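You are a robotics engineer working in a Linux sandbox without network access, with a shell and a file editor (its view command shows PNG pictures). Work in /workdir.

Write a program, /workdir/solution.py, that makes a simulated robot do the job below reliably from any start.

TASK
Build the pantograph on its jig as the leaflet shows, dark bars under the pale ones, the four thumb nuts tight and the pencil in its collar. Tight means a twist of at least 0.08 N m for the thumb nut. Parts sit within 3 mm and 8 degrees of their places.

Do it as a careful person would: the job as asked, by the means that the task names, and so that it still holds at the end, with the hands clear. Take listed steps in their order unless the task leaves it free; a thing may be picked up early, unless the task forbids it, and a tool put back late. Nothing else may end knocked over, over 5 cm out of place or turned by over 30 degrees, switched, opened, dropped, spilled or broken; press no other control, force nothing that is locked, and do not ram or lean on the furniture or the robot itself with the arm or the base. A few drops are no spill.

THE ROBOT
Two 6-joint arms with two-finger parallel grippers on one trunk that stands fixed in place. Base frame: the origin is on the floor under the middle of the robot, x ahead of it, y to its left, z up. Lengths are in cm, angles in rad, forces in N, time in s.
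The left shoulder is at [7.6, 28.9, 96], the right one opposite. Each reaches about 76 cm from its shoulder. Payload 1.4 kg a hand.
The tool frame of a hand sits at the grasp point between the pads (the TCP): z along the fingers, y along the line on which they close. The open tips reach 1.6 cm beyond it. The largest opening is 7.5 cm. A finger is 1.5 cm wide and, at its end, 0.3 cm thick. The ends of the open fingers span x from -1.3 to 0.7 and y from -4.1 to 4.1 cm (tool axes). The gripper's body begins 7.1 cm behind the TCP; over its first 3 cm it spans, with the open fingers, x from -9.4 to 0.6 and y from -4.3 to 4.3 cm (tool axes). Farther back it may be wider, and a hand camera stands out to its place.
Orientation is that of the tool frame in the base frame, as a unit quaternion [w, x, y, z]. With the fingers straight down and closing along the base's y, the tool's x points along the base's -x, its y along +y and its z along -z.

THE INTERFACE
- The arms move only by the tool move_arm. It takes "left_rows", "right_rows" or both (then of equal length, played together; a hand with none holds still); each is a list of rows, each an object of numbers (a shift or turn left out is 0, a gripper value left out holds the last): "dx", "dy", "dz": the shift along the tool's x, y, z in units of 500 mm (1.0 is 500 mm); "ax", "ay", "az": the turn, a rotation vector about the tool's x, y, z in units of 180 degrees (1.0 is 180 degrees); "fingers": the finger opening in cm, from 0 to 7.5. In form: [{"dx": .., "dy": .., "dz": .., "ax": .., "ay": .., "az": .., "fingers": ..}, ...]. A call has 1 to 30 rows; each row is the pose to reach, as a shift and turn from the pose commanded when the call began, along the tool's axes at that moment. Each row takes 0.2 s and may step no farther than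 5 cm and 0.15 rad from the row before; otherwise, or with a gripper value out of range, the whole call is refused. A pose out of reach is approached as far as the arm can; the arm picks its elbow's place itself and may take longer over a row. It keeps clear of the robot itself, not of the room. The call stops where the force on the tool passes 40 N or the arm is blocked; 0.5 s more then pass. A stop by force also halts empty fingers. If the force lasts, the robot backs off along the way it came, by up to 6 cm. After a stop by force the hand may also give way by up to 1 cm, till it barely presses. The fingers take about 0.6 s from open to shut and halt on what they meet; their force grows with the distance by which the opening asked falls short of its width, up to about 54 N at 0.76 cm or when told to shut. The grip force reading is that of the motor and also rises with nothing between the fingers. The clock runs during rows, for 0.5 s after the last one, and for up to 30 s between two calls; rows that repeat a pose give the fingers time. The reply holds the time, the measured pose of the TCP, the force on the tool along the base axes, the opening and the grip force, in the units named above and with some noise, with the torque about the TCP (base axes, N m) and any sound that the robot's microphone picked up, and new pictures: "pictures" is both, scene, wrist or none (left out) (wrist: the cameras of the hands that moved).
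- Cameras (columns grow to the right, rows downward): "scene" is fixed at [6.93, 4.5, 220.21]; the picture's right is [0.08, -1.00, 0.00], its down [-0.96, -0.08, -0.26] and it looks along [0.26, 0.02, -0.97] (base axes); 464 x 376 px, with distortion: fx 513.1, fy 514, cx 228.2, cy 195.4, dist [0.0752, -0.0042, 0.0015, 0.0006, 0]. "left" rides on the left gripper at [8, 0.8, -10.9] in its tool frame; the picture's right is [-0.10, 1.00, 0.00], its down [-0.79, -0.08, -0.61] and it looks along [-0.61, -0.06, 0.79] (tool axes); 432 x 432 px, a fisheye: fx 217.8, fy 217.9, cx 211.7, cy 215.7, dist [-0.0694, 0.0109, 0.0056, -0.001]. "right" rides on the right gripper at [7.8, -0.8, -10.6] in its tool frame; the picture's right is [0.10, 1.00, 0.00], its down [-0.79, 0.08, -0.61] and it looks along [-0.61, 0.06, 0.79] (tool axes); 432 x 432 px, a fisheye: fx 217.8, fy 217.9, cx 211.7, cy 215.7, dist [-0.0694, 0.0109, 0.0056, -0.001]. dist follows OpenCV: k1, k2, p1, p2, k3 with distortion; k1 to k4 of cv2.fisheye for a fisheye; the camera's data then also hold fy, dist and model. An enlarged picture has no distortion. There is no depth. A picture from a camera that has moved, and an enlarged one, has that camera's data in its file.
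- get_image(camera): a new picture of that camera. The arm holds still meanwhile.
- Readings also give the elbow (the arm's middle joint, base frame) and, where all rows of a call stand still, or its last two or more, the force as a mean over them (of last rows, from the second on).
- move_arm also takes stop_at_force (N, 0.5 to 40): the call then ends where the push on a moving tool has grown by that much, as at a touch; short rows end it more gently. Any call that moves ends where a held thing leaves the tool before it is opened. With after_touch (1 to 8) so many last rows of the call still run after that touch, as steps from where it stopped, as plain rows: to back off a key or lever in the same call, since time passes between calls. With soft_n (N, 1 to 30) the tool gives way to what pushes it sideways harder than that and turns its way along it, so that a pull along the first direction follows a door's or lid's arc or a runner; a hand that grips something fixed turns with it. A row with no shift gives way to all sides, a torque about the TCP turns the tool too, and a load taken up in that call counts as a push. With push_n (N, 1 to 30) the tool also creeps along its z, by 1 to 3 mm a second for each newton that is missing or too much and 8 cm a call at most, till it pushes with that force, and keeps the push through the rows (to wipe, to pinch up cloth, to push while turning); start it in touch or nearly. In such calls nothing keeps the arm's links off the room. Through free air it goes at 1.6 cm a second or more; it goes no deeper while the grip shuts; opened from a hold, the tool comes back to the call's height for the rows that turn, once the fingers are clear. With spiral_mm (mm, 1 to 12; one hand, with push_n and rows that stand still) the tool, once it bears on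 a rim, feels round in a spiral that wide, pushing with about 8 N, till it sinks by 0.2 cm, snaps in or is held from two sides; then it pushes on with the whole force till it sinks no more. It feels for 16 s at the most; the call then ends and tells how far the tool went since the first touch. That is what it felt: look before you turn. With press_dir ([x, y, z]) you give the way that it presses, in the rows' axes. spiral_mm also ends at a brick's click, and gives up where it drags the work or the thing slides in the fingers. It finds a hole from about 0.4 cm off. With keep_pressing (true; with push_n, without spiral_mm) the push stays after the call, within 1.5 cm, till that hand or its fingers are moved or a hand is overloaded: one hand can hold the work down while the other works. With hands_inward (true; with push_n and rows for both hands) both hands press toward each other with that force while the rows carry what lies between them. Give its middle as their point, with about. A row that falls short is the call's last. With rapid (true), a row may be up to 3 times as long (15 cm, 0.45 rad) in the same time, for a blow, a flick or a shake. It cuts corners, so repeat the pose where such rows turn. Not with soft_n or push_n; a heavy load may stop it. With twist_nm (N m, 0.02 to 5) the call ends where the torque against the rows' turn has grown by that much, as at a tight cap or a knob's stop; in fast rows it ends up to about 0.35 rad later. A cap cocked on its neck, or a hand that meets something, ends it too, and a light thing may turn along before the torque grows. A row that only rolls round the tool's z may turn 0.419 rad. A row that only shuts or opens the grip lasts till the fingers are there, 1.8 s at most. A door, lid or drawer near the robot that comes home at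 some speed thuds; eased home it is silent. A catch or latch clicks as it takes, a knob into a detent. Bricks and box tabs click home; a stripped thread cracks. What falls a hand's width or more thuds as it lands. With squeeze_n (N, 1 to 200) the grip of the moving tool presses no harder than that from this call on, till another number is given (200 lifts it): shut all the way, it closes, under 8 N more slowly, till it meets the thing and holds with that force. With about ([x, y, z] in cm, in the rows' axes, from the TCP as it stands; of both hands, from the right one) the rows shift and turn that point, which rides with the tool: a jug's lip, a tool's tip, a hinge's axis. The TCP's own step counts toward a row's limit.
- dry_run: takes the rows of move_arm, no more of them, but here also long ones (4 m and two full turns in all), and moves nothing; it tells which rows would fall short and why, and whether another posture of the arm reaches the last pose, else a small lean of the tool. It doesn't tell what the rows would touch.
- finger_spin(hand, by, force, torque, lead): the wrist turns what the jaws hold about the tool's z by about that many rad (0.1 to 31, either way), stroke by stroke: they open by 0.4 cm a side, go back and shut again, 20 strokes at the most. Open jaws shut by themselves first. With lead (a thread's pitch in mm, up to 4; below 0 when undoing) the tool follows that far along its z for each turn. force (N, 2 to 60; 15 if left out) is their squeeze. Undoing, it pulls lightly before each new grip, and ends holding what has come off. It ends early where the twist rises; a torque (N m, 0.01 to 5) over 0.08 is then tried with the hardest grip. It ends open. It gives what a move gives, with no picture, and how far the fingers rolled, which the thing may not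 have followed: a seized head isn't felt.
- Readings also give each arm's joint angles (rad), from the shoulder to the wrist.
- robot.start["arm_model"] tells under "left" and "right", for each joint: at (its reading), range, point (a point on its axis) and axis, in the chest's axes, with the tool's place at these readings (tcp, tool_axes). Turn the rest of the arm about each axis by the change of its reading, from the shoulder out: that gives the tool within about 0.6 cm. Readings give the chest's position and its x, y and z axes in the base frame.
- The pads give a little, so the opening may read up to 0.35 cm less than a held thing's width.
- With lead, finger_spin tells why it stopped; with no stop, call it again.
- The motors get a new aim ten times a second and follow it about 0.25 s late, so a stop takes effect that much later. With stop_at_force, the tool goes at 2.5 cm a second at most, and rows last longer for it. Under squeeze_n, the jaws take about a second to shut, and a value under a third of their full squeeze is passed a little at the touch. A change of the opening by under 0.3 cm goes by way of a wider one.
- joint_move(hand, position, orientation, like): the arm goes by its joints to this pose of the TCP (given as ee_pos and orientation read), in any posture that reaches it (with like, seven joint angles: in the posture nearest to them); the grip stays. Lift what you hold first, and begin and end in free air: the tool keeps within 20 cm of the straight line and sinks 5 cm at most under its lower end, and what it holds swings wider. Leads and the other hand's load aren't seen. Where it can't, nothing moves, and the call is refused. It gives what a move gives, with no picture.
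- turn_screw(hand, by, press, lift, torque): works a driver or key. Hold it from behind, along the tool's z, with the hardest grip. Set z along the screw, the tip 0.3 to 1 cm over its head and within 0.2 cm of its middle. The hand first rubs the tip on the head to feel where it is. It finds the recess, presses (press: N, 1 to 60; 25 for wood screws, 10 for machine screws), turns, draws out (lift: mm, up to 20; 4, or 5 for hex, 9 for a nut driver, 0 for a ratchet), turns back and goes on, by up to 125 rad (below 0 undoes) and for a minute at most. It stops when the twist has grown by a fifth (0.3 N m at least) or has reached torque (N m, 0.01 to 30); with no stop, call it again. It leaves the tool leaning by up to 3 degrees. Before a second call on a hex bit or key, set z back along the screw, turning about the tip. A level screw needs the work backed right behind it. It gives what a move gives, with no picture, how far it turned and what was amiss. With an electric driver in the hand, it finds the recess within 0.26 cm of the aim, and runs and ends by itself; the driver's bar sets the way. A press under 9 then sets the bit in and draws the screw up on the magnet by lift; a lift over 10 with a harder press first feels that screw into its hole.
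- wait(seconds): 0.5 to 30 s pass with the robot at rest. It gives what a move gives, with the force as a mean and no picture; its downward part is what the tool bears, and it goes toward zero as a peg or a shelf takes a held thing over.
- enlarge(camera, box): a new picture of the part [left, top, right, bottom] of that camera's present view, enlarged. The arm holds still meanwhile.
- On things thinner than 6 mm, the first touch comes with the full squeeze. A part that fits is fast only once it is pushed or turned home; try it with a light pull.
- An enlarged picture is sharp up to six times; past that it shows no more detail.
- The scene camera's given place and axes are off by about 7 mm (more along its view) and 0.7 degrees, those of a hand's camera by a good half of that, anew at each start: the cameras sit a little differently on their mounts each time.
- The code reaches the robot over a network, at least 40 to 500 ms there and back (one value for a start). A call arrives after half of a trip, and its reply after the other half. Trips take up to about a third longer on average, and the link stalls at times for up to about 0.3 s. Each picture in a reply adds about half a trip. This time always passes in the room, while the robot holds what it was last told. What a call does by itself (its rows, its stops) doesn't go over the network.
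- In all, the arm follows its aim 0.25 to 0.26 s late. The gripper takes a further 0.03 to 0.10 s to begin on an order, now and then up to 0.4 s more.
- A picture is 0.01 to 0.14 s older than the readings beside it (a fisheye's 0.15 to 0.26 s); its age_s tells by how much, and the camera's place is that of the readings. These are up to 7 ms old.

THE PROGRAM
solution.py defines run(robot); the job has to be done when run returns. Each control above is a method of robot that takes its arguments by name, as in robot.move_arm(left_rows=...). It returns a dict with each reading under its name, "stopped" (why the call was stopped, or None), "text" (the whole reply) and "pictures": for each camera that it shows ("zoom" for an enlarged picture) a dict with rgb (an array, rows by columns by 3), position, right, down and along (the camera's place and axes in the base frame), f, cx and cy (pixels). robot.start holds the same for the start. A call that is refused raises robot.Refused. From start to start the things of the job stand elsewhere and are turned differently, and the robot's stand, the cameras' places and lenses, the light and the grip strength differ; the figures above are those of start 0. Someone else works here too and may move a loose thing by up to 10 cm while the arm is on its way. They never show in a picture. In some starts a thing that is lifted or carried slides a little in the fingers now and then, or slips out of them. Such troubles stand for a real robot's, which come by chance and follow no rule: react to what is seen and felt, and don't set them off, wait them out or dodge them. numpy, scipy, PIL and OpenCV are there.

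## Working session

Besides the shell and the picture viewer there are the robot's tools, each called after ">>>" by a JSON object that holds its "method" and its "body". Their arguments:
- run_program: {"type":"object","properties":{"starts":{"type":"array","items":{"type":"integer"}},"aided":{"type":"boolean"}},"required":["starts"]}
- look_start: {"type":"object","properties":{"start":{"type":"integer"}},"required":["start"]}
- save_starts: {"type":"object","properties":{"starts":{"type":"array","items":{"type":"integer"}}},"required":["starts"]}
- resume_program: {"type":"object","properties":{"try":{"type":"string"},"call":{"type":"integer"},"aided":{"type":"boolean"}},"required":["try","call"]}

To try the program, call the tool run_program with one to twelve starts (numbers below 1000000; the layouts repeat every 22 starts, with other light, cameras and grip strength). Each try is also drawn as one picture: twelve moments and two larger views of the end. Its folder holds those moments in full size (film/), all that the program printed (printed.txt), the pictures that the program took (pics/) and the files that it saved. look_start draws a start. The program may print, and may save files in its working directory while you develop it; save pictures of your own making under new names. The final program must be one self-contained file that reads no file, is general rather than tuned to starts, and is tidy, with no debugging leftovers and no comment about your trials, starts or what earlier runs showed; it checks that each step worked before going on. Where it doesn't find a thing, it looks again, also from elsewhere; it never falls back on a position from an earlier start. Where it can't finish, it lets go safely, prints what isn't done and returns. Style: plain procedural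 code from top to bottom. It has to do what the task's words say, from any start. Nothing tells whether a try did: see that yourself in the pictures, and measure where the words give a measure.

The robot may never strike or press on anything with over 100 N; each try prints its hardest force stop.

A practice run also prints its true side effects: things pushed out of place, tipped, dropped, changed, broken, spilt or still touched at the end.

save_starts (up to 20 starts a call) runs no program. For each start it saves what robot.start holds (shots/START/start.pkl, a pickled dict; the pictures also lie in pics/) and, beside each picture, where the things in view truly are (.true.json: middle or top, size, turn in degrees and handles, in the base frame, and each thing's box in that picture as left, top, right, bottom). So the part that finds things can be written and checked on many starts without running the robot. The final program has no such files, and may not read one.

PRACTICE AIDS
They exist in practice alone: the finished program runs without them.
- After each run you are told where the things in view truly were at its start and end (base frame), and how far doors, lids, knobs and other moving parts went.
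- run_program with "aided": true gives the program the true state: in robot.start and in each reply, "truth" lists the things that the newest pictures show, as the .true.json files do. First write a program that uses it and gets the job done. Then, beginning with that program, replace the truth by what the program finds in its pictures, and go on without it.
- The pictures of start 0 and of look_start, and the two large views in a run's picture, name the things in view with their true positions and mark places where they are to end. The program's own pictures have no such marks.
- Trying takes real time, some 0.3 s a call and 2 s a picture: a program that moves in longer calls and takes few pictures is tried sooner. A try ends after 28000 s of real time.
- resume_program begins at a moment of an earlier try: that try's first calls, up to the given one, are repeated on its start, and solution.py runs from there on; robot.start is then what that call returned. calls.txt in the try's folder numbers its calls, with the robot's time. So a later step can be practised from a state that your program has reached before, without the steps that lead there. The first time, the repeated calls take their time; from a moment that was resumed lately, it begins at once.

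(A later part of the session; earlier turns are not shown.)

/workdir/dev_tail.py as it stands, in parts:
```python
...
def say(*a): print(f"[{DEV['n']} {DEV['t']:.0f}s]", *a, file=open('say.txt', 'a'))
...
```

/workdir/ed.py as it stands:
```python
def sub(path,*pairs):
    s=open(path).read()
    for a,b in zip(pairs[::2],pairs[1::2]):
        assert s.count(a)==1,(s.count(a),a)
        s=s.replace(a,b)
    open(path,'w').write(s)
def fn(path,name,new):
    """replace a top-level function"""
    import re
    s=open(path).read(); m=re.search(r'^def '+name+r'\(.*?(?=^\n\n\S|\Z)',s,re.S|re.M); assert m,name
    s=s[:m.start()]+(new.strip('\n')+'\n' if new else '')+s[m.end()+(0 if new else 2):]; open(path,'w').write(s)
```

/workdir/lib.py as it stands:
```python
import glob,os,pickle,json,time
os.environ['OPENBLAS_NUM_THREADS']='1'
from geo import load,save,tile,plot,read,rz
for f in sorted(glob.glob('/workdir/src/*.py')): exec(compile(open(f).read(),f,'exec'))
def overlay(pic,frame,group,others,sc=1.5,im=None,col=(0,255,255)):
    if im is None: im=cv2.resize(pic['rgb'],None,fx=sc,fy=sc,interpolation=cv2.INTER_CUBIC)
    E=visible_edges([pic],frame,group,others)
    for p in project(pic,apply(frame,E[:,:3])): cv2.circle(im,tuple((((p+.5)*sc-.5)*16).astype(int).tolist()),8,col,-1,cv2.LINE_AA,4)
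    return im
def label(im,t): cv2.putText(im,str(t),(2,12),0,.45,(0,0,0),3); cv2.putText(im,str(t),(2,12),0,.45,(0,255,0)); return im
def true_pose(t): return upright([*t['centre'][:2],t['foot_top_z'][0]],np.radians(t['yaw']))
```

>>> {"method": "run_program", "body": {"starts": [0,7,15,5], "aided": true}}

```text
start 0: the program ran to its end; ended at 1628 s after 718 calls; force stops 0; side effects: none; picture: runs/011_start0/film.png
truly, at the start (base frame, cm): pantograph jig middle [45.7, -3.0, 76.5], turned -90.0 degrees; pivot post middle [61.1, -36.0, 76.3], turned 0.0 degrees; pivot post middle [27.4, -21.7, 76.3], turned -33.0 degrees; pivot post middle [61.8, -16.8, 76.3], turned 169.0 degrees; pivot post middle [42.0, -26.7, 76.3], turned -129.0 degrees; long dark bar middle [39.1, 29.3, 75.7], turned 10.0 degrees; short dark bar middle [37.5, 39.2, 75.7], turned 10.0 degrees; short pale bar middle [40.0, 24.4, 75.7], turned 10.0 degrees; long pale bar middle [38.3, 34.3, 76.4], turned 10.0 degrees; red pencil stub middle [59.7, -26.3, 78.7], turned 117.0 degrees; thumb nut middle [30.1, -8.2, 74.7], turned 99.0 degrees; thumb nut middle [33.5, -25.4, 74.7], turned -172.0 degrees; thumb nut middle [48.8, -29.0, 74.7], turned -79.0 degrees; thumb nut middle [30.0, -2.9, 74.7], turned -134.0 degrees; bar rest middle [38.7, 31.8, 74.7], turned -80.0 degrees
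truly, at the end (base frame, cm): pantograph jig middle [45.7, -3.0, 76.5], turned -90.0 degrees; pivot post middle [54.2, -1.9, 77.0], turned 0.0 degrees; pivot post middle [46.2, 4.7, 77.5], turned -90.0 degrees; pivot post middle [38.2, -3.0, 77.5], turned 178.0 degrees; pivot post middle [46.2, -10.7, 77.5], turned -180.0 degrees; long dark bar middle [46.2, 4.8, 77.9], turned -23.0 degrees; short dark bar middle [42.2, -6.8, 77.9], turned -44.0 degrees; short pale bar middle [42.2, 0.9, 78.5], turned 44.0 degrees; long pale bar middle [49.9, -11.4, 77.0], turned -132.0 degrees; red pencil stub middle [39.1, -18.7, 80.0], turned 117.0 degrees; thumb nut middle [30.1, -8.2, 74.7], turned 99.0 degrees; thumb nut middle [59.2, -1.7, 74.7], turned 113.0 degrees; thumb nut middle [48.8, -29.0, 74.7], turned -79.0 degrees; thumb nut middle [38.2, -3.0, 79.5], turned -136.0 degrees; bar rest middle [38.8, 31.8, 74.7], turned -80.0 degrees; address label middle [49.2, 54.5, 81.5], turned -90.0 degrees

start 7: the program ran to its end; ended at 1298 s after 614 calls; force stops 0; side effects: none; picture: runs/011_start7/film.png
truly, at the start (base frame, cm): pantograph jig middle [40.5, -2.0, 76.5], turned 84.0 degrees; pivot post middle [43.7, -34.3, 76.3], turned 64.0 degrees; pivot post middle [23.2, -25.4, 76.3], turned 20.0 degrees; pivot post middle [51.9, -36.1, 76.3], turned 162.0 degrees; pivot post middle [56.9, -8.9, 76.3], turned -130.0 degrees; long dark bar middle [39.7, 26.0, 75.7], turned 0.0 degrees; short dark bar middle [39.7, 36.0, 75.7], turned 0.0 degrees; short pale bar middle [39.7, 21.0, 75.7], turned 0.0 degrees; long pale bar middle [34.7, 41.8, 75.0], turned 6.0 degrees; red pencil stub middle [64.4, -27.7, 78.7], turned 78.0 degrees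; thumb nut middle [41.0, -28.0, 74.7], turned 68.0 degrees; thumb nut middle [22.6, -18.5, 74.7], turned -136.0 degrees; thumb nut middle [33.7, -35.5, 74.7], turned 70.0 degrees; thumb nut middle [28.0, -28.2, 74.7], turned 143.0 degrees; bar rest middle [39.7, 28.5, 74.7], turned -90.0 degrees; pencil block middle [64.4, -27.8, 76.0], turned 78.0 degrees
truly, at the end (base frame, cm): pantograph jig middle [40.5, -2.0, 76.5], turned 84.0 degrees; pivot post middle [39.2, -9.7, 77.5], turned 84.0 degrees; pivot post middle [32.0, -1.0, 77.5], turned 84.0 degrees; pivot post middle [40.8, 5.7, 77.5], turned -97.0 degrees; pivot post middle [48.0, -2.8, 77.5], turned 172.0 degrees; long dark bar middle [39.2, -9.6, 77.9], turned -50.0 degrees; short dark bar middle [44.4, 1.4, 77.9], turned -50.0 degrees; short pale bar middle [43.6, -6.3, 78.5], turned -142.0 degrees; long pale bar middle [40.8, 5.7, 79.2], turned 37.0 degrees; red pencil stub middle [49.6, 12.4, 80.2], turned 112.0 degrees; thumb nut middle [41.5, -28.0, 74.7], turned 83.0 degrees; thumb nut middle [22.6, -18.5, 74.7], turned -136.0 degrees; thumb nut middle [33.7, -35.5, 74.7], turned 70.0 degrees; thumb nut middle [32.0, -1.0, 79.5], turned -168.0 degrees; address label middle [44.2, 54.5, 81.5], turned -90.0 degrees; bar rest middle [39.7, 28.5, 74.7], turned -90.0 degrees

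start 15: the program ran to its end; ended at 1606 s after 747 calls; force stops 0; side effects: none; picture: runs/011_start15/film.png
truly, at the start (base frame, cm): pantograph jig middle [55.7, 7.0, 76.5], turned -90.0 degrees; pivot post middle [40.2, 10.8, 76.3], turned 36.0 degrees; pivot post middle [47.6, -23.9, 76.3], turned 81.0 degrees; pivot post middle [50.9, -20.1, 76.3], turned -113.0 degrees; pivot post middle [42.0, -18.2, 76.3], turned -62.0 degrees; long dark bar middle [53.6, 39.2, 75.7], turned 11.0 degrees; short dark bar middle [51.7, 49.0, 75.7], turned 11.0 degrees; short pale bar middle [54.5, 34.3, 75.7], turned 11.0 degrees; long pale bar middle [52.7, 44.1, 76.4], turned 11.0 degrees; red pencil stub middle [61.2, -15.8, 78.7], turned 96.0 degrees; thumb nut middle [70.5, -23.5, 74.7], turned 66.0 degrees; thumb nut middle [72.7, -18.4, 74.7], turned 59.0 degrees; thumb nut middle [55.7, -18.4, 74.7], turned 18.0 degrees; thumb nut middle [40.6, 0.7, 74.7], turned 139.0 degrees; bar rest middle [53.1, 41.7, 74.7], turned -79.0 degrees
truly, at the end (base frame, cm): pantograph jig middle [50.7, 7.6, 76.5], turned -72.0 degrees; pivot post middle [48.9, 15.0, 77.5], turned 108.0 degrees; pivot post middle [53.6, 0.4, 77.5], turned 108.0 degrees; pivot post middle [50.9, 3.9, 78.3], turned -21.0 degrees; pivot post middle [57.7, 9.8, 77.0], turned 18.0 degrees; long dark bar middle [48.8, 15.0, 78.0], turned -28.0 degrees; short dark bar middle [54.1, 8.5, 78.7], turned 55.0 degrees; short pale bar middle [49.9, 9.4, 79.1], turned 100.0 degrees; long pale bar middle [58.1, -1.3, 77.0], turned -114.0 degrees; red pencil stub middle [52.2, -5.8, 76.4], turned 133.0 degrees; thumb nut middle [70.5, -23.5, 74.7], turned 66.0 degrees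; thumb nut middle [72.7, -18.4, 74.7], turned 59.0 degrees; thumb nut middle [50.9, 3.9, 80.3], turned 116.0 degrees; thumb nut middle [61.0, 10.2, 77.0], turned 140.0 degrees; bar rest middle [53.1, 41.7, 74.7], turned -79.0 degrees; leaflet middle [80.6, 10.7, 87.3], turned -93.0 degrees

start 5: the program ran to its end; ended at 1396 s after 638 calls; force stops 0; side effects: none; picture: runs/011_start5/film.png
truly, at the start (base frame, cm): pantograph jig middle [45.7, 27.0, 76.5], turned -90.0 degrees; pivot post middle [28.5, 38.1, 76.3], turned -25.0 degrees; pivot post middle [29.0, 21.8, 76.3], turned -148.0 degrees; pivot post middle [64.8, -2.8, 76.3], turned 133.0 degrees; pivot post middle [56.0, -4.3, 76.3], turned 167.0 degrees; long dark bar middle [42.7, 55.7, 75.7], turned -12.0 degrees; short dark bar middle [44.8, 65.5, 75.7], turned -12.0 degrees; short pale bar middle [41.6, 50.8, 75.7], turned -12.0 degrees; long pale bar middle [43.7, 60.6, 76.4], turned -12.0 degrees; red pencil stub middle [64.9, 8.4, 78.7], turned 94.0 degrees; thumb nut middle [41.7, 4.6, 74.7], turned -57.0 degrees; thumb nut middle [46.9, 2.8, 74.7], turned 34.0 degrees; thumb nut middle [37.2, -1.3, 74.7], turned 20.0 degrees; thumb nut middle [51.4, -2.0, 74.7], turned 109.0 degrees; bar rest middle [43.2, 58.1, 74.7], turned -102.0 degrees
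truly, at the end (base frame, cm): pantograph jig middle [45.7, 27.0, 76.5], turned -90.0 degrees; pivot post middle [54.2, 27.0, 77.5], turned -93.0 degrees; pivot post middle [36.9, 27.0, 76.8], turned -179.0 degrees; pivot post middle [46.2, 19.3, 77.5], turned 180.0 degrees; long dark bar middle [46.2, 34.8, 77.9], turned -44.0 degrees; short dark bar middle [42.3, 23.2, 77.9], turned -45.0 degrees; short pale bar middle [42.3, 30.9, 78.5], turned 44.0 degrees; long pale bar middle [46.1, 19.3, 79.2], turned -136.0 degrees; red pencil stub middle [38.1, 11.6, 80.2], turned 89.0 degrees; thumb nut middle [54.2, 27.0, 79.5], turned -40.0 degrees; thumb nut middle [38.1, 27.1, 79.5], turned 104.0 degrees; thumb nut middle [37.2, -1.3, 74.7], turned 20.0 degrees; thumb nut middle [51.4, -2.0, 74.7], turned 109.0 degrees; bar rest middle [43.2, 58.1, 74.7], turned -102.0 degrees
```

```bash
cd /workdir; for s in 0 15; do echo; grep 'PLAN\|seated\|placed\|STOP\|wall\|strokes' runs/011_start$s/say.txt| sed 's/lag \[[^]]*\]//; s/  */ /g' | cut -c1-200; done; grep STOP runs/011_start[57]/say.txt
```

```text
[18 48s] PLAN post 0 ('apex',) right 0.6 True tilt 22.0 [-0.362 0. 2.94 ] [54.648 -3.512 75.199]
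[54 108s] seated post 0 [ 0.069 0.007 0.025 0. -0.003 -0. ] F [-0.2 -0.3 3.3] w 1.48 ([54.2, -3.0], [75.2, 79.8], 1.0, 1)
[57 113s] placed post 0 [0.169 0.132 0.085 0.016 0.019 0.012] ([54.2, -3.0], [75.2, 79.7], 1.0, 0)
[57 113s] PLAN post 1 ('left',) right 0.8 True tilt 16.0 [-0. -0.288 2.94 ] [46.672 4.627 75.199]
[83 160s] seated post 1 [ 0.046 0.011 0.036 -0.002 -0.002 0.002] F [1. 0.3 2.6] w 1.5 ([46.2, 4.8], [75.2, 79.8], -88.0, 0)
[86 165s] placed post 1 [0.049 0.119 0.042 0.005 0.013 0.01 ] ([46.2, 4.8], [75.2, 79.7], -88.0, 0)
[86 165s] PLAN post 3 ('right',) right 0.4 True tilt 8.0 [ 0.193 -0. 2.911] [ 46.441 -10.986 75.196]
[110 208s] seated post 3 [ 0.041 0.057 0.041 0.004 0.001 -0.001] F [0.5 0.4 4.3] w 1.5 ([46.2, -10.7], [75.2, 79.7], 178.0, 0)
[113 212s] placed post 3 [ 0.01 0.054 0.019 0.009 0.013 -0.042] ([46.2, -10.7], [75.2, 79.7], 178.0, 0)
[113 212s] PLAN post 2 ('base',) right 1.2 True tilt 28.0 [ 0.439 -0. 2.921] [38.468 -3.098 75.197]
[136 252s] seated post 2 [ 0.059 0.023 0.04 0.003 -0.004 -0.002] F [-1. -0.9 3.5] w 1.5 ([38.1, -3.0], [75.2, 79.8], -180.0, 2)
[139 256s] placed post 2 [ 0.045 0.06 0.018 0.008 0.016 -0.01 ] ([38.2, -3.0], [75.2, 79.7], -180.0, 0)
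[139 256s] PLAN long dark bar ('anchor', 'left', 'apex') left 0.3 True tilt 8.0 [-2.993 0. 1.721] [46.449 4.677 77.598]
[173 313s] seated long dark bar [ 0.792 -0.423 1.766 -0.021 -0.03 0.008] F [-1.8 0.4 9.8] w 1.88 ([46.9, 4.4], [78.9, 80.4], -44.0, 2)
[176 318s] placed long dark bar [-0.006 0.004 0.01 0. 0. -0. ] ([47.0, 4.5], [78.6, 80.7], -44.0, 19)
[176 318s] PLAN short dark bar ('base', 'right') left 0.2 True tilt 16.0 [-0.288 0. 1.75 ] [42.267 -7.016 77.595]
[213 378s] seated short dark bar [ 0.12 0.043 0.001 -0.004 0. 0. ] F [-3.3 3.9 2.9] w 1.86 ([42.3, -6.8], [77.6, 78.2], -44.0, 0)
[216 382s] placed short dark bar [ 0.116 0.04 0.017 -0.004 -0.003 0.002] ([42.3, -6.8], [77.6, 78.2], -44.0, 0)
[216 382s] PLAN short pale bar ('left', 'base') left 1.4 True tilt 8.0 [-0.193 0. 1.721] [42.238 0.763 78.196]
[243 426s] seated short pale bar [ 0.272 -0.086 1.654 -0.003 -0.006 0.004] F [ 1.1 0.4 10.4] w 1.86 ([42.4, 0.8], [79.7, 80.6], 45.0, 2)
[246 430s] placed short pale bar [-0.017 -0.001 0.012 -0. 0.001 -0. ] ([42.4, 0.8], [79.7, 80.6], 45.0, 2)
[246 430s] PLAN long pale bar ('apex', 'right', 'ring') left 2.8 False tilt 0.0 [2.7 0. 1.66] [29. 14. 74.]
[267 471s] PLAN long pale bar ('apex', 'right', 'ring') right 0.3 True tilt 8.0 [ 2.993 -0. 1.721] [ 46.224 -10.905 78.193]
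[311 547s] seated long pale bar [ 0.848 0.518 1.372 0.016 -0.027 -0.003] F [-1.5 -1. 11.8] w 1.88 ([46.9, -10.4], [78.9, 82.6], -136.0, 4)
[314 551s] placed long pale bar [-0.004 -0.006 -0.003 0. 0. -0. ] ([47.2, -11.0], [78.1, 83.1], -136.0, 24)
[314 551s] PLAN nut 1 ('apex',) right 0.5 True tilt 22.0 [ 0.362 -0. 2.04 ] [54.28 -3.12 79.391]
[351 619s] seated nut 1 [ 1.25 0.338 -0.533 0.013 -0.031 -0.012] F [-1.4 -2.3 2.6] w 2.07 ([55.5, -2.7], [78.8, 80.2], -151.0, 2)
[354 623s] placed nut 1 [-0.006 0.007 -0.011 0. 0. 0. ] ([55.5, -2.8], [78.6, 80.4], -150.0, 7)
[354 623s] strokes right [ 28. 89.126 -30.874]
[552 1167s] PLAN nut 3 ('base',) right 0.1 True tilt 8.0 [ 0.193 -0. 2.011] [38.208 -3.08 79.395]
[573 1204s] seated nut 3 [-0.017 -0.04 0.171 -0.004 0.005 0.002] F [0.9 0.3 6.8] w 2.07 ([38.3, -3.0], [79.4, 80.8], -135.0, 0)
[576 1208s] placed nut 3 [ 0.05 0.018 0.07 0.016 -0.007 -0.001] ([38.2, -3.0], [79.4, 80.8], -135.0, 0)
[576 1208s] strokes right [ 0. 155.871 -72.129]
[691 1572s] PLAN pencil ('ring',) right 0.5 True tilt 22.0 [0.181 0.313 7.69 ] [ 38.195 -18.687 76.494]
[714 1618s] seated pencil [ 0.19 0.118 -0.372 0.002 -0.007 0.002] F [-0.2 0. 1.6] w 0.63 ([38.0, -18.6], [76.4, 84.9], 133.0, 0)
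[717 1622s] placed pencil [ 0.004 0.005 -0.003 -0. -0. 0. ] ([39.1, -18.7], [75.8, 84.1], 117.0, 22)
[718 1628s] wall 3713.121432542801 cpu 33.629823087

[16 42s] PLAN post 3 ('apex',) left 1.6 True tilt 38.0 [-0.579 0. 2.849] [64.327 7.149 75.2 ]
[54 106s] seated post 3 [ 0.684 -0.21 0.861 -0.012 -0.027 0.003] F [-4.3 2.3 0.3] w 1.48 ([64.8, 6.8], [76.0, 80.6], 0.0, 3)
[57 111s] placed post 3 [-0.009 -0.005 0.007 -0.001 0. 0. ] ([64.8, 6.8], [75.9, 80.6], 0.0, 3)
[57 111s] PLAN post 0 ('left',) left 0.4 True tilt 16.0 [0. 0.288 2.94 ] [56.245 14.877 75.199]
[82 151s] seated post 0 [ 0.015 -0.023 0.09 -0.003 -0.004 -0.002] F [ 2.6 -0.5 0.4] w 1.48 ([56.2, 14.7], [75.2, 79.8], 91.0, 0)
[85 155s] placed post 0 [-0.036 0.042 0.052 0.013 0.01 -0.03 ] ([56.2, 14.7], [75.2, 79.7], 91.0, 0)
[85 155s] PLAN post 1 ('right',) right 1.3 True tilt 33.0 [0. 0.507 2.891] [56.156 -0.73 75.192]
[114 203s] seated post 1 [ 0.107 0.09 0.68 0.001 -0.004 0.003] F [-0.9 0.5 6.1] w 1.48 ([56.2, -0.7], [75.8, 80.4], 90.0, 2)
[117 207s] placed post 1 [ 0.062 0.092 0.109 0.039 0.018 -0.022] ([56.6, -0.8], [75.2, 80.0], 90.0, 11)
[117 207s] PLAN post 2 ('base',) right 1.4 True tilt 28.0 [-0. -0.439 2.921] [48.15 7.058 75.193]
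[139 239s] seated post 2 [ 0.125 0.1 0.721 -0.004 -0.009 0.007] F [-1. 1.7 7.9] w 1.48 ([48.3, 7.1], [75.8, 80.4], -90.0, 2)
[142 244s] placed post 2 [ 0.034 0.066 0.039 0.005 0.016 -0.016] ([48.2, 7.0], [75.2, 79.7], -90.0, 0)
[142 244s] PLAN long dark bar ('anchor', 'left', 'apex') left 0.5 True tilt 8.0 [-2.993 0. 1.721] [56.193 14.82 77.597]
[181 304s] seated long dark bar [ 0.299 -0.171 1.918 -0.002 -0.015 -0.002] F [ 1.5 0.2 11. ] w 1.87 ([56.4, 14.7], [78.8, 81.2], -44.0, 4)
[184 308s] placed long dark bar [-0.217 -0.308 0.24 0.048 0.024 -0.03 ] ([55.9, 14.6], [77.9, 81.3], -46.0, 18)
[184 308s] PLAN short dark bar ('base', 'right') left 0.3 True tilt 16.0 [-0.288 0. 1.75 ] [52.152 3.105 77.588]
[220 357s] seated short dark bar [ 0.086 -0.1 -0.005 -0.003 -0. -0.002] F [-0.8 0.7 4.1] w 1.87 ([52.2, 3.1], [77.6, 78.2], -44.0, 0)
[223 361s] placed short dark bar [ 0.08 -0.053 0.049 0.001 -0. -0.001] ([52.2, 3.1], [77.6, 78.2], -44.0, 0)
[223 361s] PLAN short pale bar ('left', 'base') left 1.0 True tilt 16.0 [-0.288 0. 1.75 ] [52.124 10.892 78.192]
[255 405s] seated short pale bar [ 0.102 -0.078 0.12 0. -0. -0.003] F [-0.6 -0.3 5.6] w 1.87 ([52.3, 10.8], [78.2, 78.9], 44.0, 1)
[258 409s] placed short pale bar [ 0.158 -0.03 0.102 0.001 -0.01 0.001] ([52.3, 10.8], [78.2, 78.9], 44.0, 1)
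[258 409s] PLAN long pale bar ('apex', 'right', 'ring') left 3.7 False tilt 8.0 [-2.993 0. 1.721] [39. 16. 74.]
[279 444s] PLAN long pale bar ('apex', 'right', 'ring') right 1.0 True tilt 22.0 [ 3.162 -0. 1.75 ] [56.178 -0.822 78.186]
[323 514s] seated long pale bar [ 1.565 0.41 1.407 0.027 -0.056 0.007] F [0.8 0.7 4.3] w 1.87 ([57.6, -0.5], [79.2, 82.5], -136.0, 3)
[326 519s] placed long pale bar [-0.007 -0.013 0.02 -0.001 -0.001 0. ] ([59.9, -3.5], [76.0, 78.0], -131.0, 0)
[326 519s] PLAN nut 3 ('apex',) left 1.3 True tilt 38.0 [ 0.579 -0. 1.949] [64.211 6.983 79.385]
[358 576s] seated nut 3 [ 0.02 -0.122 -0.426 -0.002 0.003 -0.003] F [ 1.6 -1.7 0.1] w 2.07 ([64.3, 6.8], [78.9, 80.3], 150.0, 1)
[361 580s] placed nut 3 [-0.009 0.001 -0.004 0. 0. -0. ] ([64.3, 6.8], [78.3, 79.8], 150.0, 0)
[361 580s] strokes left [ 46. 22.423 -65.577]
[535 1092s] PLAN nut 2 ('base',) right 0.7 True tilt 28.0 [-0.439 0. 2.021] [48.129 6.975 79.387]
[576 1160s] seated nut 2 [-0.005 -0.048 0.151 0.008 0.008 -0.002] F [-1.7 -1.7 4.5] w 2.07 ([48.3, 7.0], [79.4, 80.9], 45.0, 1)
[579 1164s] placed nut 2 [ 0.049 0.014 0.065 0.006 -0.002 -0.004] ([48.2, 7.0], [79.4, 80.8], 46.0, 0)
[579 1164s] strokes left [ 8. 79.39 -140.61]
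[694 1499s] STOPPED move_arm stopped in row 10 (left hand): the held thing left the tool; the commanded pose is now the measured one
[706 1522s] STOPPED move_arm stopped in row 6 (left hand): the held thing left the tool; the commanded pose is now the measured one
[716 1549s] PLAN pencil ('ring',) right 0.7 True tilt 28.0 [-0.114 0.424 7.671] [48.152 -8.614 76.478]
[741 1592s] seated pencil [ 0.124 0.047 1.514 0.004 -0.008 0. ] F [-1.6 -1.5 12.6] w 0.62 ([48.0, -8.8], [78.2, 86.7], 105.0, 1)
[744 1595s] placed pencil [ 0. -0. 0. -0. 0. 0.] ([52.2, -5.8], [75.9, 76.9], 133.0, 90)
[747 1606s] wall 3668.6948080062866 cpu 40.395593346
runs/011_start7/say.txt:[420 807s] STOPPED move_arm stopped in row 8 (right hand): the held thing left the tool; the commanded pose is now the measured one
```

```bash
cd /workdir; grep '\] nut \|turned\|strokes' runs/011_start5/say.txt| sed 's/  */ /g' | cut -c1-250
```

```text
[312 509s] strokes left [ 8. 104.36 -119.64]
[318 521s] nut 0 5.523823056218546 ([54.2, 27.0], [79.4, 80.8], -32.0, 0) ([54.2, 27.0], [75.2, 79.7], -88.0, 0)
[325 541s] turned [-0.01 0.04 -0.16 -0. 0. -0. ] lag [ 0.1 -0.9 0.6 -0. -0.3 0.1] F [ 3.4 -0.4 -0.3] w 2.13 [0.0, 0.01, -0.01] 8.8 ([54.2, 27.0], [75.2, 79.7], -93.0, 0) []
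[330 554s] nut 3.9 5.436359183532261 ([54.2, 27.0], [79.4, 80.8], 102.0, 0) ([54.2, 27.0], [75.2, 79.7], -93.0, 0)
[334 569s] turned [ 0.07 0.05 -0.12 -0. -0. -0. ] lag [ 0.1 -0.7 0.1 0.5 -0.3 0.1] F [ 3.7 -0.1 -0.1] w 2.13 [0.0, 0.01, -0.02] 14.5 ([54.2, 27.0], [75.2, 79.7], -93.0, 0) []
[339 582s] nut 7.8 5.336883459413329 ([54.2, 27.0], [79.3, 80.7], -122.0, 0) ([54.2, 27.0], [75.2, 79.7], -93.0, 0)
[343 597s] turned [ 0.12 0.11 -0.12 0. -0. -0. ] lag [ 0.1 -0.9 0.3 0.3 -0.1 0.1] F [ 3.6 -1.1 0.3] w 2.13 [-0.02, 0.0, 0.0] 14.3 ([54.2, 27.0], [75.2, 79.8], -93.0, 0) []
[348 610s] nut 11.7 5.251137130635527 ([54.2, 27.0], [79.3, 80.7], 14.0, 0) ([54.2, 27.0], [75.2, 79.7], -93.0, 0)
[353 626s] turned [ 0.08 0.4 0.06 0. -0. 0.01] lag [-0. -0.9 0.7 -0.2 -0. 0.5] F [ 4.9 -1.2 2.2] w 2.13 [-0.01, 0.04, 0.03] 13.9 ([54.2, 27.0], [75.2, 79.8], -93.0, 1) []
[358 639s] nut 15.6 5.213123893063155 ([54.2, 27.0], [79.2, 80.6], 154.0, 0) ([54.2, 27.0], [75.2, 79.7], -93.0, 0)
[362 654s] turned [-0.01 0.12 -0.03 0. -0. 0. ] lag [ 0.1 -0.6 -0.1 0.5 -0.1 0.6] F [ 3. -0.6 1. ] w 2.13 [-0.01, 0.03, 0.04] 14.3 ([54.2, 27.0], [75.2, 79.8], -93.0, 1) []
[367 667s] nut 19.5 5.10873368342348 ([54.2, 27.0], [79.1, 80.5], -69.0, 0) ([54.2, 27.0], [75.2, 79.7], -93.0, 0)
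[371 681s] turned [ 0.12 0.09 -0.08 0. -0.01 0. ] lag [ 0.1 -0.7 0.1 0.6 -0.2 0.3] F [ 4.1 -1. -0.1] w 2.11 [-0.02, 0.02, 0.06] 13.5 ([54.2, 27.0], [75.2, 79.8], -93.0, 0) []
[376 694s] nut 23.5 5.07899783554862 ([54.2, 27.0], [79.1, 80.5], 68.0, 0) ([54.2, 27.0], [75.2, 79.7], -93.0, 0)
[381 711s] turned [-0.01 0.23 0.13 0.01 -0. 0. ] lag [ 0.1 -0.4 -0. 0.2 0.1 0.4] F [5.5 0. 3. ] w 2.08 [-0.01, 0.04, 0.04] 13.5 ([54.2, 27.0], [75.2, 79.8], -93.0, 1) []
[386 724s] nut 27.4 5.012047260940648 ([54.2, 27.0], [79.0, 80.4], -153.0, 0) ([54.2, 27.0], [75.2, 79.7], -93.0, 0)
[391 740s] turned [ 0.03 0.15 -0.01 0.01 -0. -0. ] lag [ 0.2 -0.7 0.1 0.2 0. 0.2] F [ 5.2 -0.6 1.1] w 2.08 [0.02, -0.03, 0.03] 14.2 ([54.2, 27.0], [75.2, 79.7], -93.0, 0) []
[396 753s] nut 31.3 4.932337602324097 ([54.2, 27.0], [78.9, 80.3], -16.0, 0) ([54.2, 27.0], [75.2, 79.7], -93.0, 0)
[400 768s] turned [ 0.13 0.31 -0.1 0.01 -0. 0. ] lag [ 0.1 -0.9 0.4 0.3 0.2 0.3] F [ 2.8 -0.1 -0.8] w 2.0 [0.04, 0.05, 0.03] 12.7 ([54.2, 27.0], [75.2, 79.7], -93.0, 0) []
[405 781s] nut 35.2 4.862219310105672 ([54.2, 27.0], [78.9, 80.3], 127.0, 0) ([54.2, 27.0], [75.2, 79.7], -93.0, 0)
[409 796s] turned [-0.02 0.09 -0.01 -0. 0. 0.02] lag [ 0.1 -0.8 0.5 -0.1 -0.4 1.4] F [ 0.9 -1. -1.2] w 2.08 [0.01, 0.05, 0.2] 11.9 ([54.2, 27.1], [75.2, 79.8], -95.0, 1) []
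[414 809s] nut 39.1 4.791395084578056 ([54.2, 27.0], [78.8, 80.2], -40.0, 0) ([54.2, 27.0], [75.2, 79.7], -93.0, 0)
[418 824s] turned [-0.01 0.15 -0.05 -0. -0. 0.01] lag [ 0. -0.7 0.2 0.2 -0.5 0.9] F [ 1.7 -1.1 0.4] w 2.08 [0.02, 0.01, 0.18] 11.2 ([54.2, 27.1], [75.2, 79.8], -95.0, 2) []
[423 837s] nut 43.0 4.770338626396693 ([54.2, 27.0], [78.8, 80.2], -40.0, 0) ([54.2, 27.0], [75.2, 79.7], -93.0, 0)
[430 858s] turned [-0.05 0.05 0.07 -0. -0. 0.02] lag [ 0.1 -0.5 0.1 0.3 -0.4 1.3] F [ 3.7 -0.8 0.3] w 2.08 [-0.01, 0.02, 0.18] 11.6 ([54.2, 27.0], [75.2, 79.8], -95.0, 1) []
[435 872s] nut 46.9 4.724838573117864 ([54.2, 27.0], [78.8, 80.2], -40.0, 0) ([54.2, 27.0], [75.2, 79.7], -93.0, 0)
[442 891s] turned [-0.01 0.1 0.02 -0. -0. 0.02] lag [ 0.1 -0.6 0.1 0.5 -0.4 1.3] F [ 4.5 -1.2 1.3] w 2.08 [-0.01, 0.03, 0.19] 11.5 ([54.2, 27.1], [75.2, 79.8], -95.0, 2) []
[485 968s] strokes left [ 0. 110.614 -125.386]
[491 981s] nut 0 5.404696527627209 ([37.9, 26.9], [78.9, 80.3], 58.0, 1) ([37.0, 27.0], [75.3, 78.6], 180.0, 67)
[496 998s] turned [ 0.08 -0.21 -0.08 -0.01 -0.01 0. ] lag [ 0.3 -0.2 0.2 -0.3 0.1 0.7] F [ 1.4 -1. 0.9] w 2.13 [-0.01, 0.04, 0.05] 7.2 ([37.0, 27.0], [75.6, 78.2], -180.0, 76) []
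[501 1011s] nut 4.1 5.339721006666522 ([38.2, 26.7], [78.9, 80.3], -179.0, 1) ([36.9, 27.0], [75.6, 78.2], -180.0, 76)
[506 1028s] turned [-0.07 -0.1 -0.06 -0. -0. 0. ] lag [ 0.3 -0.2 0.2 -0.7 0.3 0.6] F [ 1.4 -0.6 0.8] w 2.0 [0.01, 0.05, 0.02] 13.0 ([36.8, 27.1], [75.9, 77.7], -177.0, 88) []
[511 1041s] nut 8.2 5.146507267783591 ([38.2, 27.1], [78.8, 80.2], -58.0, 0) ([36.8, 27.1], [76.0, 77.6], -180.0, 89)
[516 1058s] turned [ 0.12 -0.08 -0.09 -0. -0. 0. ] lag [ 0.2 -0.4 0.4 -0.4 0.3 0.7] F [ 1.4 -0.7 0.6] w 2.13 [0.01, 0.01, 0.05] 7.0 ([36.9, 27.0], [75.9, 77.7], -178.0, 87) []
[521 1072s] nut 12.4 5.081597964692477 ([38.1, 26.6], [78.8, 80.2], 65.0, 0) ([36.9, 27.0], [75.9, 77.7], -180.0, 87)
[525 1087s] turned [-0.13 0.03 0.02 0. 0. 0.01] lag [ 0.2 -0.1 0.2 -1. 0.5 0.7] F [ 1.2 -0.9 1. ] w 2.13 [0.02, 0.02, 0.01] 14.2 ([36.9, 27.0], [75.9, 77.7], -178.0, 88) []
[530 1100s] nut 16.5 5.106275734811064 ([38.2, 27.3], [78.8, 80.2], -171.0, 0) ([36.9, 27.0], [75.9, 77.7], -180.0, 88)
[534 1115s] turned [-0.01 -0.02 -0.07 0. 0. 0.01] lag [ 0.2 -0.3 0.3 -0.6 0.4 0.9] F [-0.3 -0.7 2.1] w 2.08 [-0.02, 0.01, 0.02] 14.0 ([36.9, 27.0], [75.9, 77.6], -179.0, 89) []
[539 1129s] nut 20.6 5.042523763960958 ([38.0, 26.8], [78.8, 80.2], -46.0, 0) ([36.9, 27.0], [75.9, 77.6], -180.0, 89)
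[543 1144s] turned [-0.07 0.06 -0.09 0. 0. 0.01] lag [ 0.2 -0.2 0.3 -0.6 0.4 0.7] F [0. 0.3 1.9] w 2.0 [-0.03, -0.05, 0.04] 14.9 ([36.9, 27.0], [75.9, 77.6], 180.0, 89) []
[548 1157s] nut 24.7 4.985773500700347 ([38.1, 27.2], [78.8, 80.2], 78.0, 0) ([36.9, 27.0], [76.0, 77.6], -179.0, 89)
[552 1172s] turned [ 0.01 -0.01 -0.04 0. -0. 0.01] lag [ 0.2 -0.3 0.3 -0.6 0.4 0.8] F [ 0.7 -1.1 0.7] w 2.08 [-0.03, 0.02, 0.04] 14.6 ([36.9, 27.0], [75.9, 77.7], -178.0, 88) []
[557 1185s] nut 28.8 4.920731035643854 ([38.0, 27.0], [78.8, 80.2], -157.0, 0) ([36.9, 27.0], [75.9, 77.7], -179.0, 89)
[561 1200s] turned [ 0.22 -0.14 0.11 -0. -0.01 0. ] lag [ 0.3 -0.1 0.5 -0.6 0.4 0.7] F [ 2.3 -1.1 2.6] w 2.13 [-0.02, 0.06, 0.05] 8.6 ([36.9, 27.0], [75.9, 77.7], -177.0, 88) []
[566 1213s] nut 33.0 4.824233952896165 ([38.4, 27.0], [78.8, 80.2], -33.0, 0) ([36.9, 27.0], [76.0, 77.6], -180.0, 89)
[570 1228s] turned [ 0.02 0. -0.02 0. 0. 0.01] lag [ 0.2 -0.2 0.5 -0.9 0.4 0.8] F [ 0.4 -0.2 1.7] w 2.08 [0.0, -0.02, 0.05] 13.1 ([36.9, 27.0], [75.9, 77.7], -178.0, 89) []
[575 1242s] nut 37.1 4.8295031152362355 ([38.3, 27.2], [78.8, 80.2], 92.0, 0) ([36.9, 27.0], [75.9, 77.7], -179.0, 89)
[580 1259s] turned [ 0.15 -0.07 0.04 -0. -0.01 0.01] lag [ 0.3 -0.2 0.3 -0.2 0.4 0.9] F [ 1.7 -1.2 1.2] w 2.0 [-0.03, 0.06, 0.04] 14.7 ([36.9, 27.0], [75.9, 77.7], -178.0, 89) []
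[585 1272s] nut 41.2 4.800807701383107 ([38.4, 27.1], [78.8, 80.2], -146.0, 0) ([36.9, 27.0], [75.9, 77.7], -180.0, 88)
[589 1287s] turned [-0.03 -0.08 -0.12 0. 0. 0.01] lag [ 0.4 -0.5 0.4 -0.6 0.4 1. ] F [ 1.6 -1.4 1.4] w 2.05 [0.01, 0.07, 0.04] 13.0 ([36.9, 27.0], [75.9, 77.7], -177.0, 89) []
[594 1300s] nut 45.3 4.788684846541415 ([38.4, 27.2], [78.8, 80.2], -21.0, 0) ([36.9, 27.0], [75.9, 77.7], -179.0, 89)
[598 1315s] turned [-0.06 0. -0.03 0. 0. 0.01] lag [ 0.2 -0.3 0.3 -0.7 0.3 0.7] F [ 1.6 -0.5 1.8] w 2.13 [-0.03, 0.02, 0.05] 9.1 ([36.9, 27.0], [75.9, 77.7], -176.0, 88) []
```

```bash
cd /workdir
cat > sy.sh <<'EOF'
#!/bin/bash
# sy.sh run from to [pattern]
awk -v a=$2 -v b=$3 '{n=substr($1,2)+0; if(n>=a&&n<=b) print}' /workdir/runs/$1/say.txt | grep -E "${4:-.}" | sed 's/  */ /g; s/\[ /[/g; s/ \]/]/g; s/\b0\././g' | cut -c1-${W:-190}
EOF
chmod +x sy.sh; ./sy.sh 011_start0 139 173; ./sy.sh 011_start15 28 54;  ./sy.sh 011_start5 466 490 'home|lowered|seated|placed|nut|post'; ./sy.sh 011_start7 412 426
```

```text
[139 256s] obs right post 2 met .60 d [-.04 -.06 .02] [-.5 -.9 -.6] chi 1.4 sd [.068 .013 .055] at [38.4 -3. 75.21]
[139 256s] placed post 2 [.045 .06 .018 .008 .016 -.01] ([38.2, -3.0], [75.2, 79.7], -180.0, 0)
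[139 256s] PLAN long dark bar ('anchor', 'left', 'apex') left .3 True tilt 8.0 [-2.993 . 1.721] [46.449 4.677 77.598]
[142 268s] obs left jig met .60 d [-. -.44 -.47] [-.4 .2 -.1] chi 1.6 sd [.059 .056 .049] at [45.87 -3.13 74.]
[143 268s] obs left long dark bar met .44 d [.48 -.1 .03] [. .1 -.8] chi 1.5 sd [.011 .006 .021] at [39.38 29.27 75.4]
[146 271s] obs left long dark bar met .43 d [.06 .05 -.02] [-. -.1 .4] chi 3.0 sd [.008 .006 .014] at [39.37 29.27 75.4]
[149 274s] obs left long dark bar met .56 d [-.01 -.07 .03] [. -.1 -.2] chi 2.1 sd [.009 .006 .012] at [39.37 29.28 75.4]
[151 279s] home left 2 nudges .2 from [-.18 -.02 -.15] to [-.04 -. -.01] [. -.2 .1]
[155 283s] obs left long dark bar met .61 d [.11 -.01 .01] [.7 -.2 -.1] chi .9 sd [.01 .01 .013] at [39.59 29.29 78.42]
[156 289s] obs left jig met .58 d [.08 .03 .06] [-.1 . .1] chi 1.4 sd [.015 .013 .019] at [45.78 -3.12 74.]
[157 289s] obs left post 1 met .30 d [.04 -.04 .04] [.3 .1 .1] chi 1.2 sd [.052 .056 .098] at [46.36 4.8 75.25]
[158 289s] obs left post 0 met .00 d [. -. -.] [. . -.] chi .0 sd [.084 .076 .099] at [54.49 -3.01 75.27]
[159 289s] obs left long dark bar met .66 d [. .01 -.] [.2 -. .1] chi .8 sd [.009 .008 .012] at [45.9 4.9 83.62]
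[161 295s] obs left jig met .59 d [-.01 -. .04] [-.1 .1 -.] chi 1.0 sd [.013 .012 .016] at [45.79 -3.12 74.]
[162 295s] obs left post 1 met .08 d [.01 -.01 .01] [. -. .] chi .2 sd [.05 .054 .086] at [46.37 4.8 75.25]
[163 295s] obs left post 0 met .01 d [-. .01 .02] [. -. -.] chi .3 sd [.082 .069 .077] at [54.5 -3.02 75.27]
[164 295s] obs left long dark bar met .66 d [. . -.] [.1 . .1] chi 1.0 sd [.009 .008 .012] at [46.53 4.63 80.33]
[168 305s] home left 4 nudges .5 from [-.05 .11 -.6] to [-.08 .04 -.39] [. .4 -.1]
[169 305s] obs left jig met .55 d [.08 -.04 .06] [-.2 -.2 -.] chi 2.4 sd [.013 .012 .015] at [45.8 -3.13 73.99]
[170 307s] home left 1 nudges .7 from [-.1 -.03 -.36] to [-.07 .02 -.34] [.1 .3 -.1]
[171 307s] obs left jig met .58 d [-.01 .01 -.01] [-.1 . .] chi .9 sd [.013 .011 .015] at [45.8 -3.13 73.99]
[171 307s] home left 0 nudges .6 from [-.06 .02 -.35] to [-.06 .02 -.35] [.1 .4 -.1]
[172 310s] lowered [.038 -.006 -.05 .001 -.003 .002] lag [.2 .8 .4 -.3 .3 -.3] F [-1.4 1.7 .2] w 1.88
[173 313s] obs left jig met .56 d [-.05 -.03 -.04] [-.2 .1 .1] chi 1.7 sd [.013 .012 .014] at [45.8 -3.13 73.99]
[173 313s] seated long dark bar [.792 -.423 1.766 -.021 -.03 .008] lag [.3 2.5 1.4 -1.5 .2 .5] F [-1.8 .4 9.8] w 1.88 ([46.9, 4.4], [78.9, 80.4], -44.0, 2)
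[29 71s] home left 4 nudges .7 from [-.46 .29 -.7] to [.1 -.1 -.04] [-.1 -.5 .2]
[32 75s] obs left post 3 met .73 d [.13 -. .04] [.1 .5 -.1] chi 1.1 sd [.052 .024 .017] at [41.95 -17.81 75.91]
[35 82s] obs left jig met .68 d [-.4 -.19 -.54] [-.1 .6 .5] chi 3.7 sd [.006 .009 .009] at [55.72 7.09 74.]
[36 82s] obs left post 3 met .66 d [-. .01 .] [.2 .2 .2] chi .5 sd [.045 .02 .015] at [63.44 7.07 79.74]
[39 86s] obs left jig met .70 d [.17 -.07 -.1] [-.1 -. .1] chi 3.1 sd [.006 .007 .006] at [55.72 7.08 74.]
[40 86s] obs left post 3 met .62 d [-. -. .] [-.1 . -.1] chi .3 sd [.044 .018 .015] at [64.4 7.24 76.62]
[45 96s] home left 5 nudges 1.6 from [-.14 -.18 -.72] to [.01 .08 -.35] [.8 .1 -.1]
[47 96s] obs left jig met .75 d [.06 .12 .03] [.2 -. -.1] chi 1.9 sd [.006 .007 .006] at [55.73 7.08 74.]
[50 101s] home left 3 nudges 1.2 from [.11 .02 -.28] to [-.07 .01 -.17] [.5 .4 .3]
[52 101s] obs left jig met .74 d [.01 .03 .01] [. -.1 .1] chi 1.9 sd [.006 .007 .006] at [55.73 7.08 74.]
[52 101s] home left 0 nudges 1.3 from [-.04 .01 -.15] to [-.04 .01 -.15] [.5 .4 .3]
[53 104s] lowered [.014 -.037 .096 -.007 -.006 -.007] lag [-.1 .8 -.4 .5 -.3 .3] F [-2.5 1.9 1.] w 1.48
[54 106s] obs left jig met .77 d [-.08 -.11 -.07] [-.4 .2 -.1] chi 3.0 sd [.006 .008 .006] at [55.73 7.08 74.]
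[54 106s] seated post 3 [.684 -.21 .861 -.012 -.027 .003] lag [-.3 1.3 -.1 -.2 -.3 -.4] F [-4.3 2.3 .3] w 1.48 ([64.8, 6.8], [76.0, 80.6], .0, 3)
[466 939s] obs left nut 1 met .69 d [. -.01 -.] [-.1 . -.] chi .3 sd [.014 .044 .043] at [38.01 26.93 80.18]
[471 949s] home left 5 nudges .3 from [.02 -.01 -.52] to [-.16 .03 -.31] [.1 .4 -.6]
[477 958s] home left 5 nudges 2.1 from [-.06 .01 -.27] to [-.04 .01 -.29] [.5 .3 2.5]
[479 960s] home left 1 nudges .8 from [-.07 .02 -.32] to [-.12 .02 -.32] [.5 .5 2.5]
[481 963s] lowered [-.224 .02 -.339 -.007 .013 -.044] lag [.2 .3 .2 -.2 .3 -.3] F [-.8 -.9 -.1] w 2.0
[482 965s] seated nut 1 [-.374 -.022 -.276 -.003 .011 -.002] lag [-.2 .7 .4 -1.1 -.5 -.6] F [-.7 .3 2.9] w 2.0 ([37.9, 26.9], [78.9, 80.3], 58.0, 1)
[485 968s] obs left nut 1 met .16 d [-.11 .04 .01] [. -.5 .] chi 1.4 sd [.025 .055 .078] at [38.12 26.97 79.38]
[485 968s] placed nut 1 [-.002 . .002 -. . -.] ([37.9, 26.9], [78.9, 80.3], 58.0, 1)
[488 978s] obs left nut 1 met .18 d [-.18 -. -.05] [-.1 -.5 .] chi 2.3 sd [.035 .035 .069] at [38.11 26.97 79.38]
[412 794s] obs right nut 0 met .66 d [-.02 .02 .06] [-. . .] chi .8 sd [.023 .032 .058] at [40.99 -28. 74.]
[414 797s] obs right nut 0 met .70 d [-.01 -.01 .05] [-.1 -. -.] chi .6 sd [.023 .034 .041] at [40.99 -28. 74.]
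[416 800s] obs right nut 0 met .67 d [.04 .02 .06] [-.1 . .] chi 2.0 sd [.024 .036 .035] at [40.98 -27.99 74.]
[418 803s] home right 2 nudges .6 from [-.03 .04 -.14] to [.08 .09 -.05] [. -.2 .1]
[420 807s] STOPPED move_arm stopped in row 8 (right hand): the held thing left the tool; the commanded pose is now the measured one
[421 807s] obs right nut 0 met .01 d [.01 .01 -.01] [.5 .1 -.] chi .4 sd [.057 .077 .06] at [41.25 -28. 77.2]
[422 812s] obs right jig met .32 d [.19 .04 -.03] [-. -.2 .1] chi 1.8 sd [.015 .012 .025] at [40.43 -2.02 73.99]
[423 812s] obs right post 3 met .64 d [.13 -.18 .09] [-.1 .3 .3] chi 1.6 sd [.063 .06 .087] at [47.93 -2.82 75.22]
[424 812s] obs right nut 0 met .06 d [.11 .24 .] [-.6 . .] chi 1.4 sd [.049 .067 .058] at [47.35 -2.9 83.2]
[426 816s] obs right jig met .40 d [-.01 -.02 -.1] [.1 -. -.1] chi 1.3 sd [.012 .01 .02] at [40.43 -2.01 73.99]
```

```bash
cd /workdir; python3 ov.py 011_start0 5 0.9 57:post 162 171 r173 r176 011_start15 40 52 r54 011_start5 r465 r480 r482 r484 011_start0 r309 r311 r313
```

```text
(no output)
```

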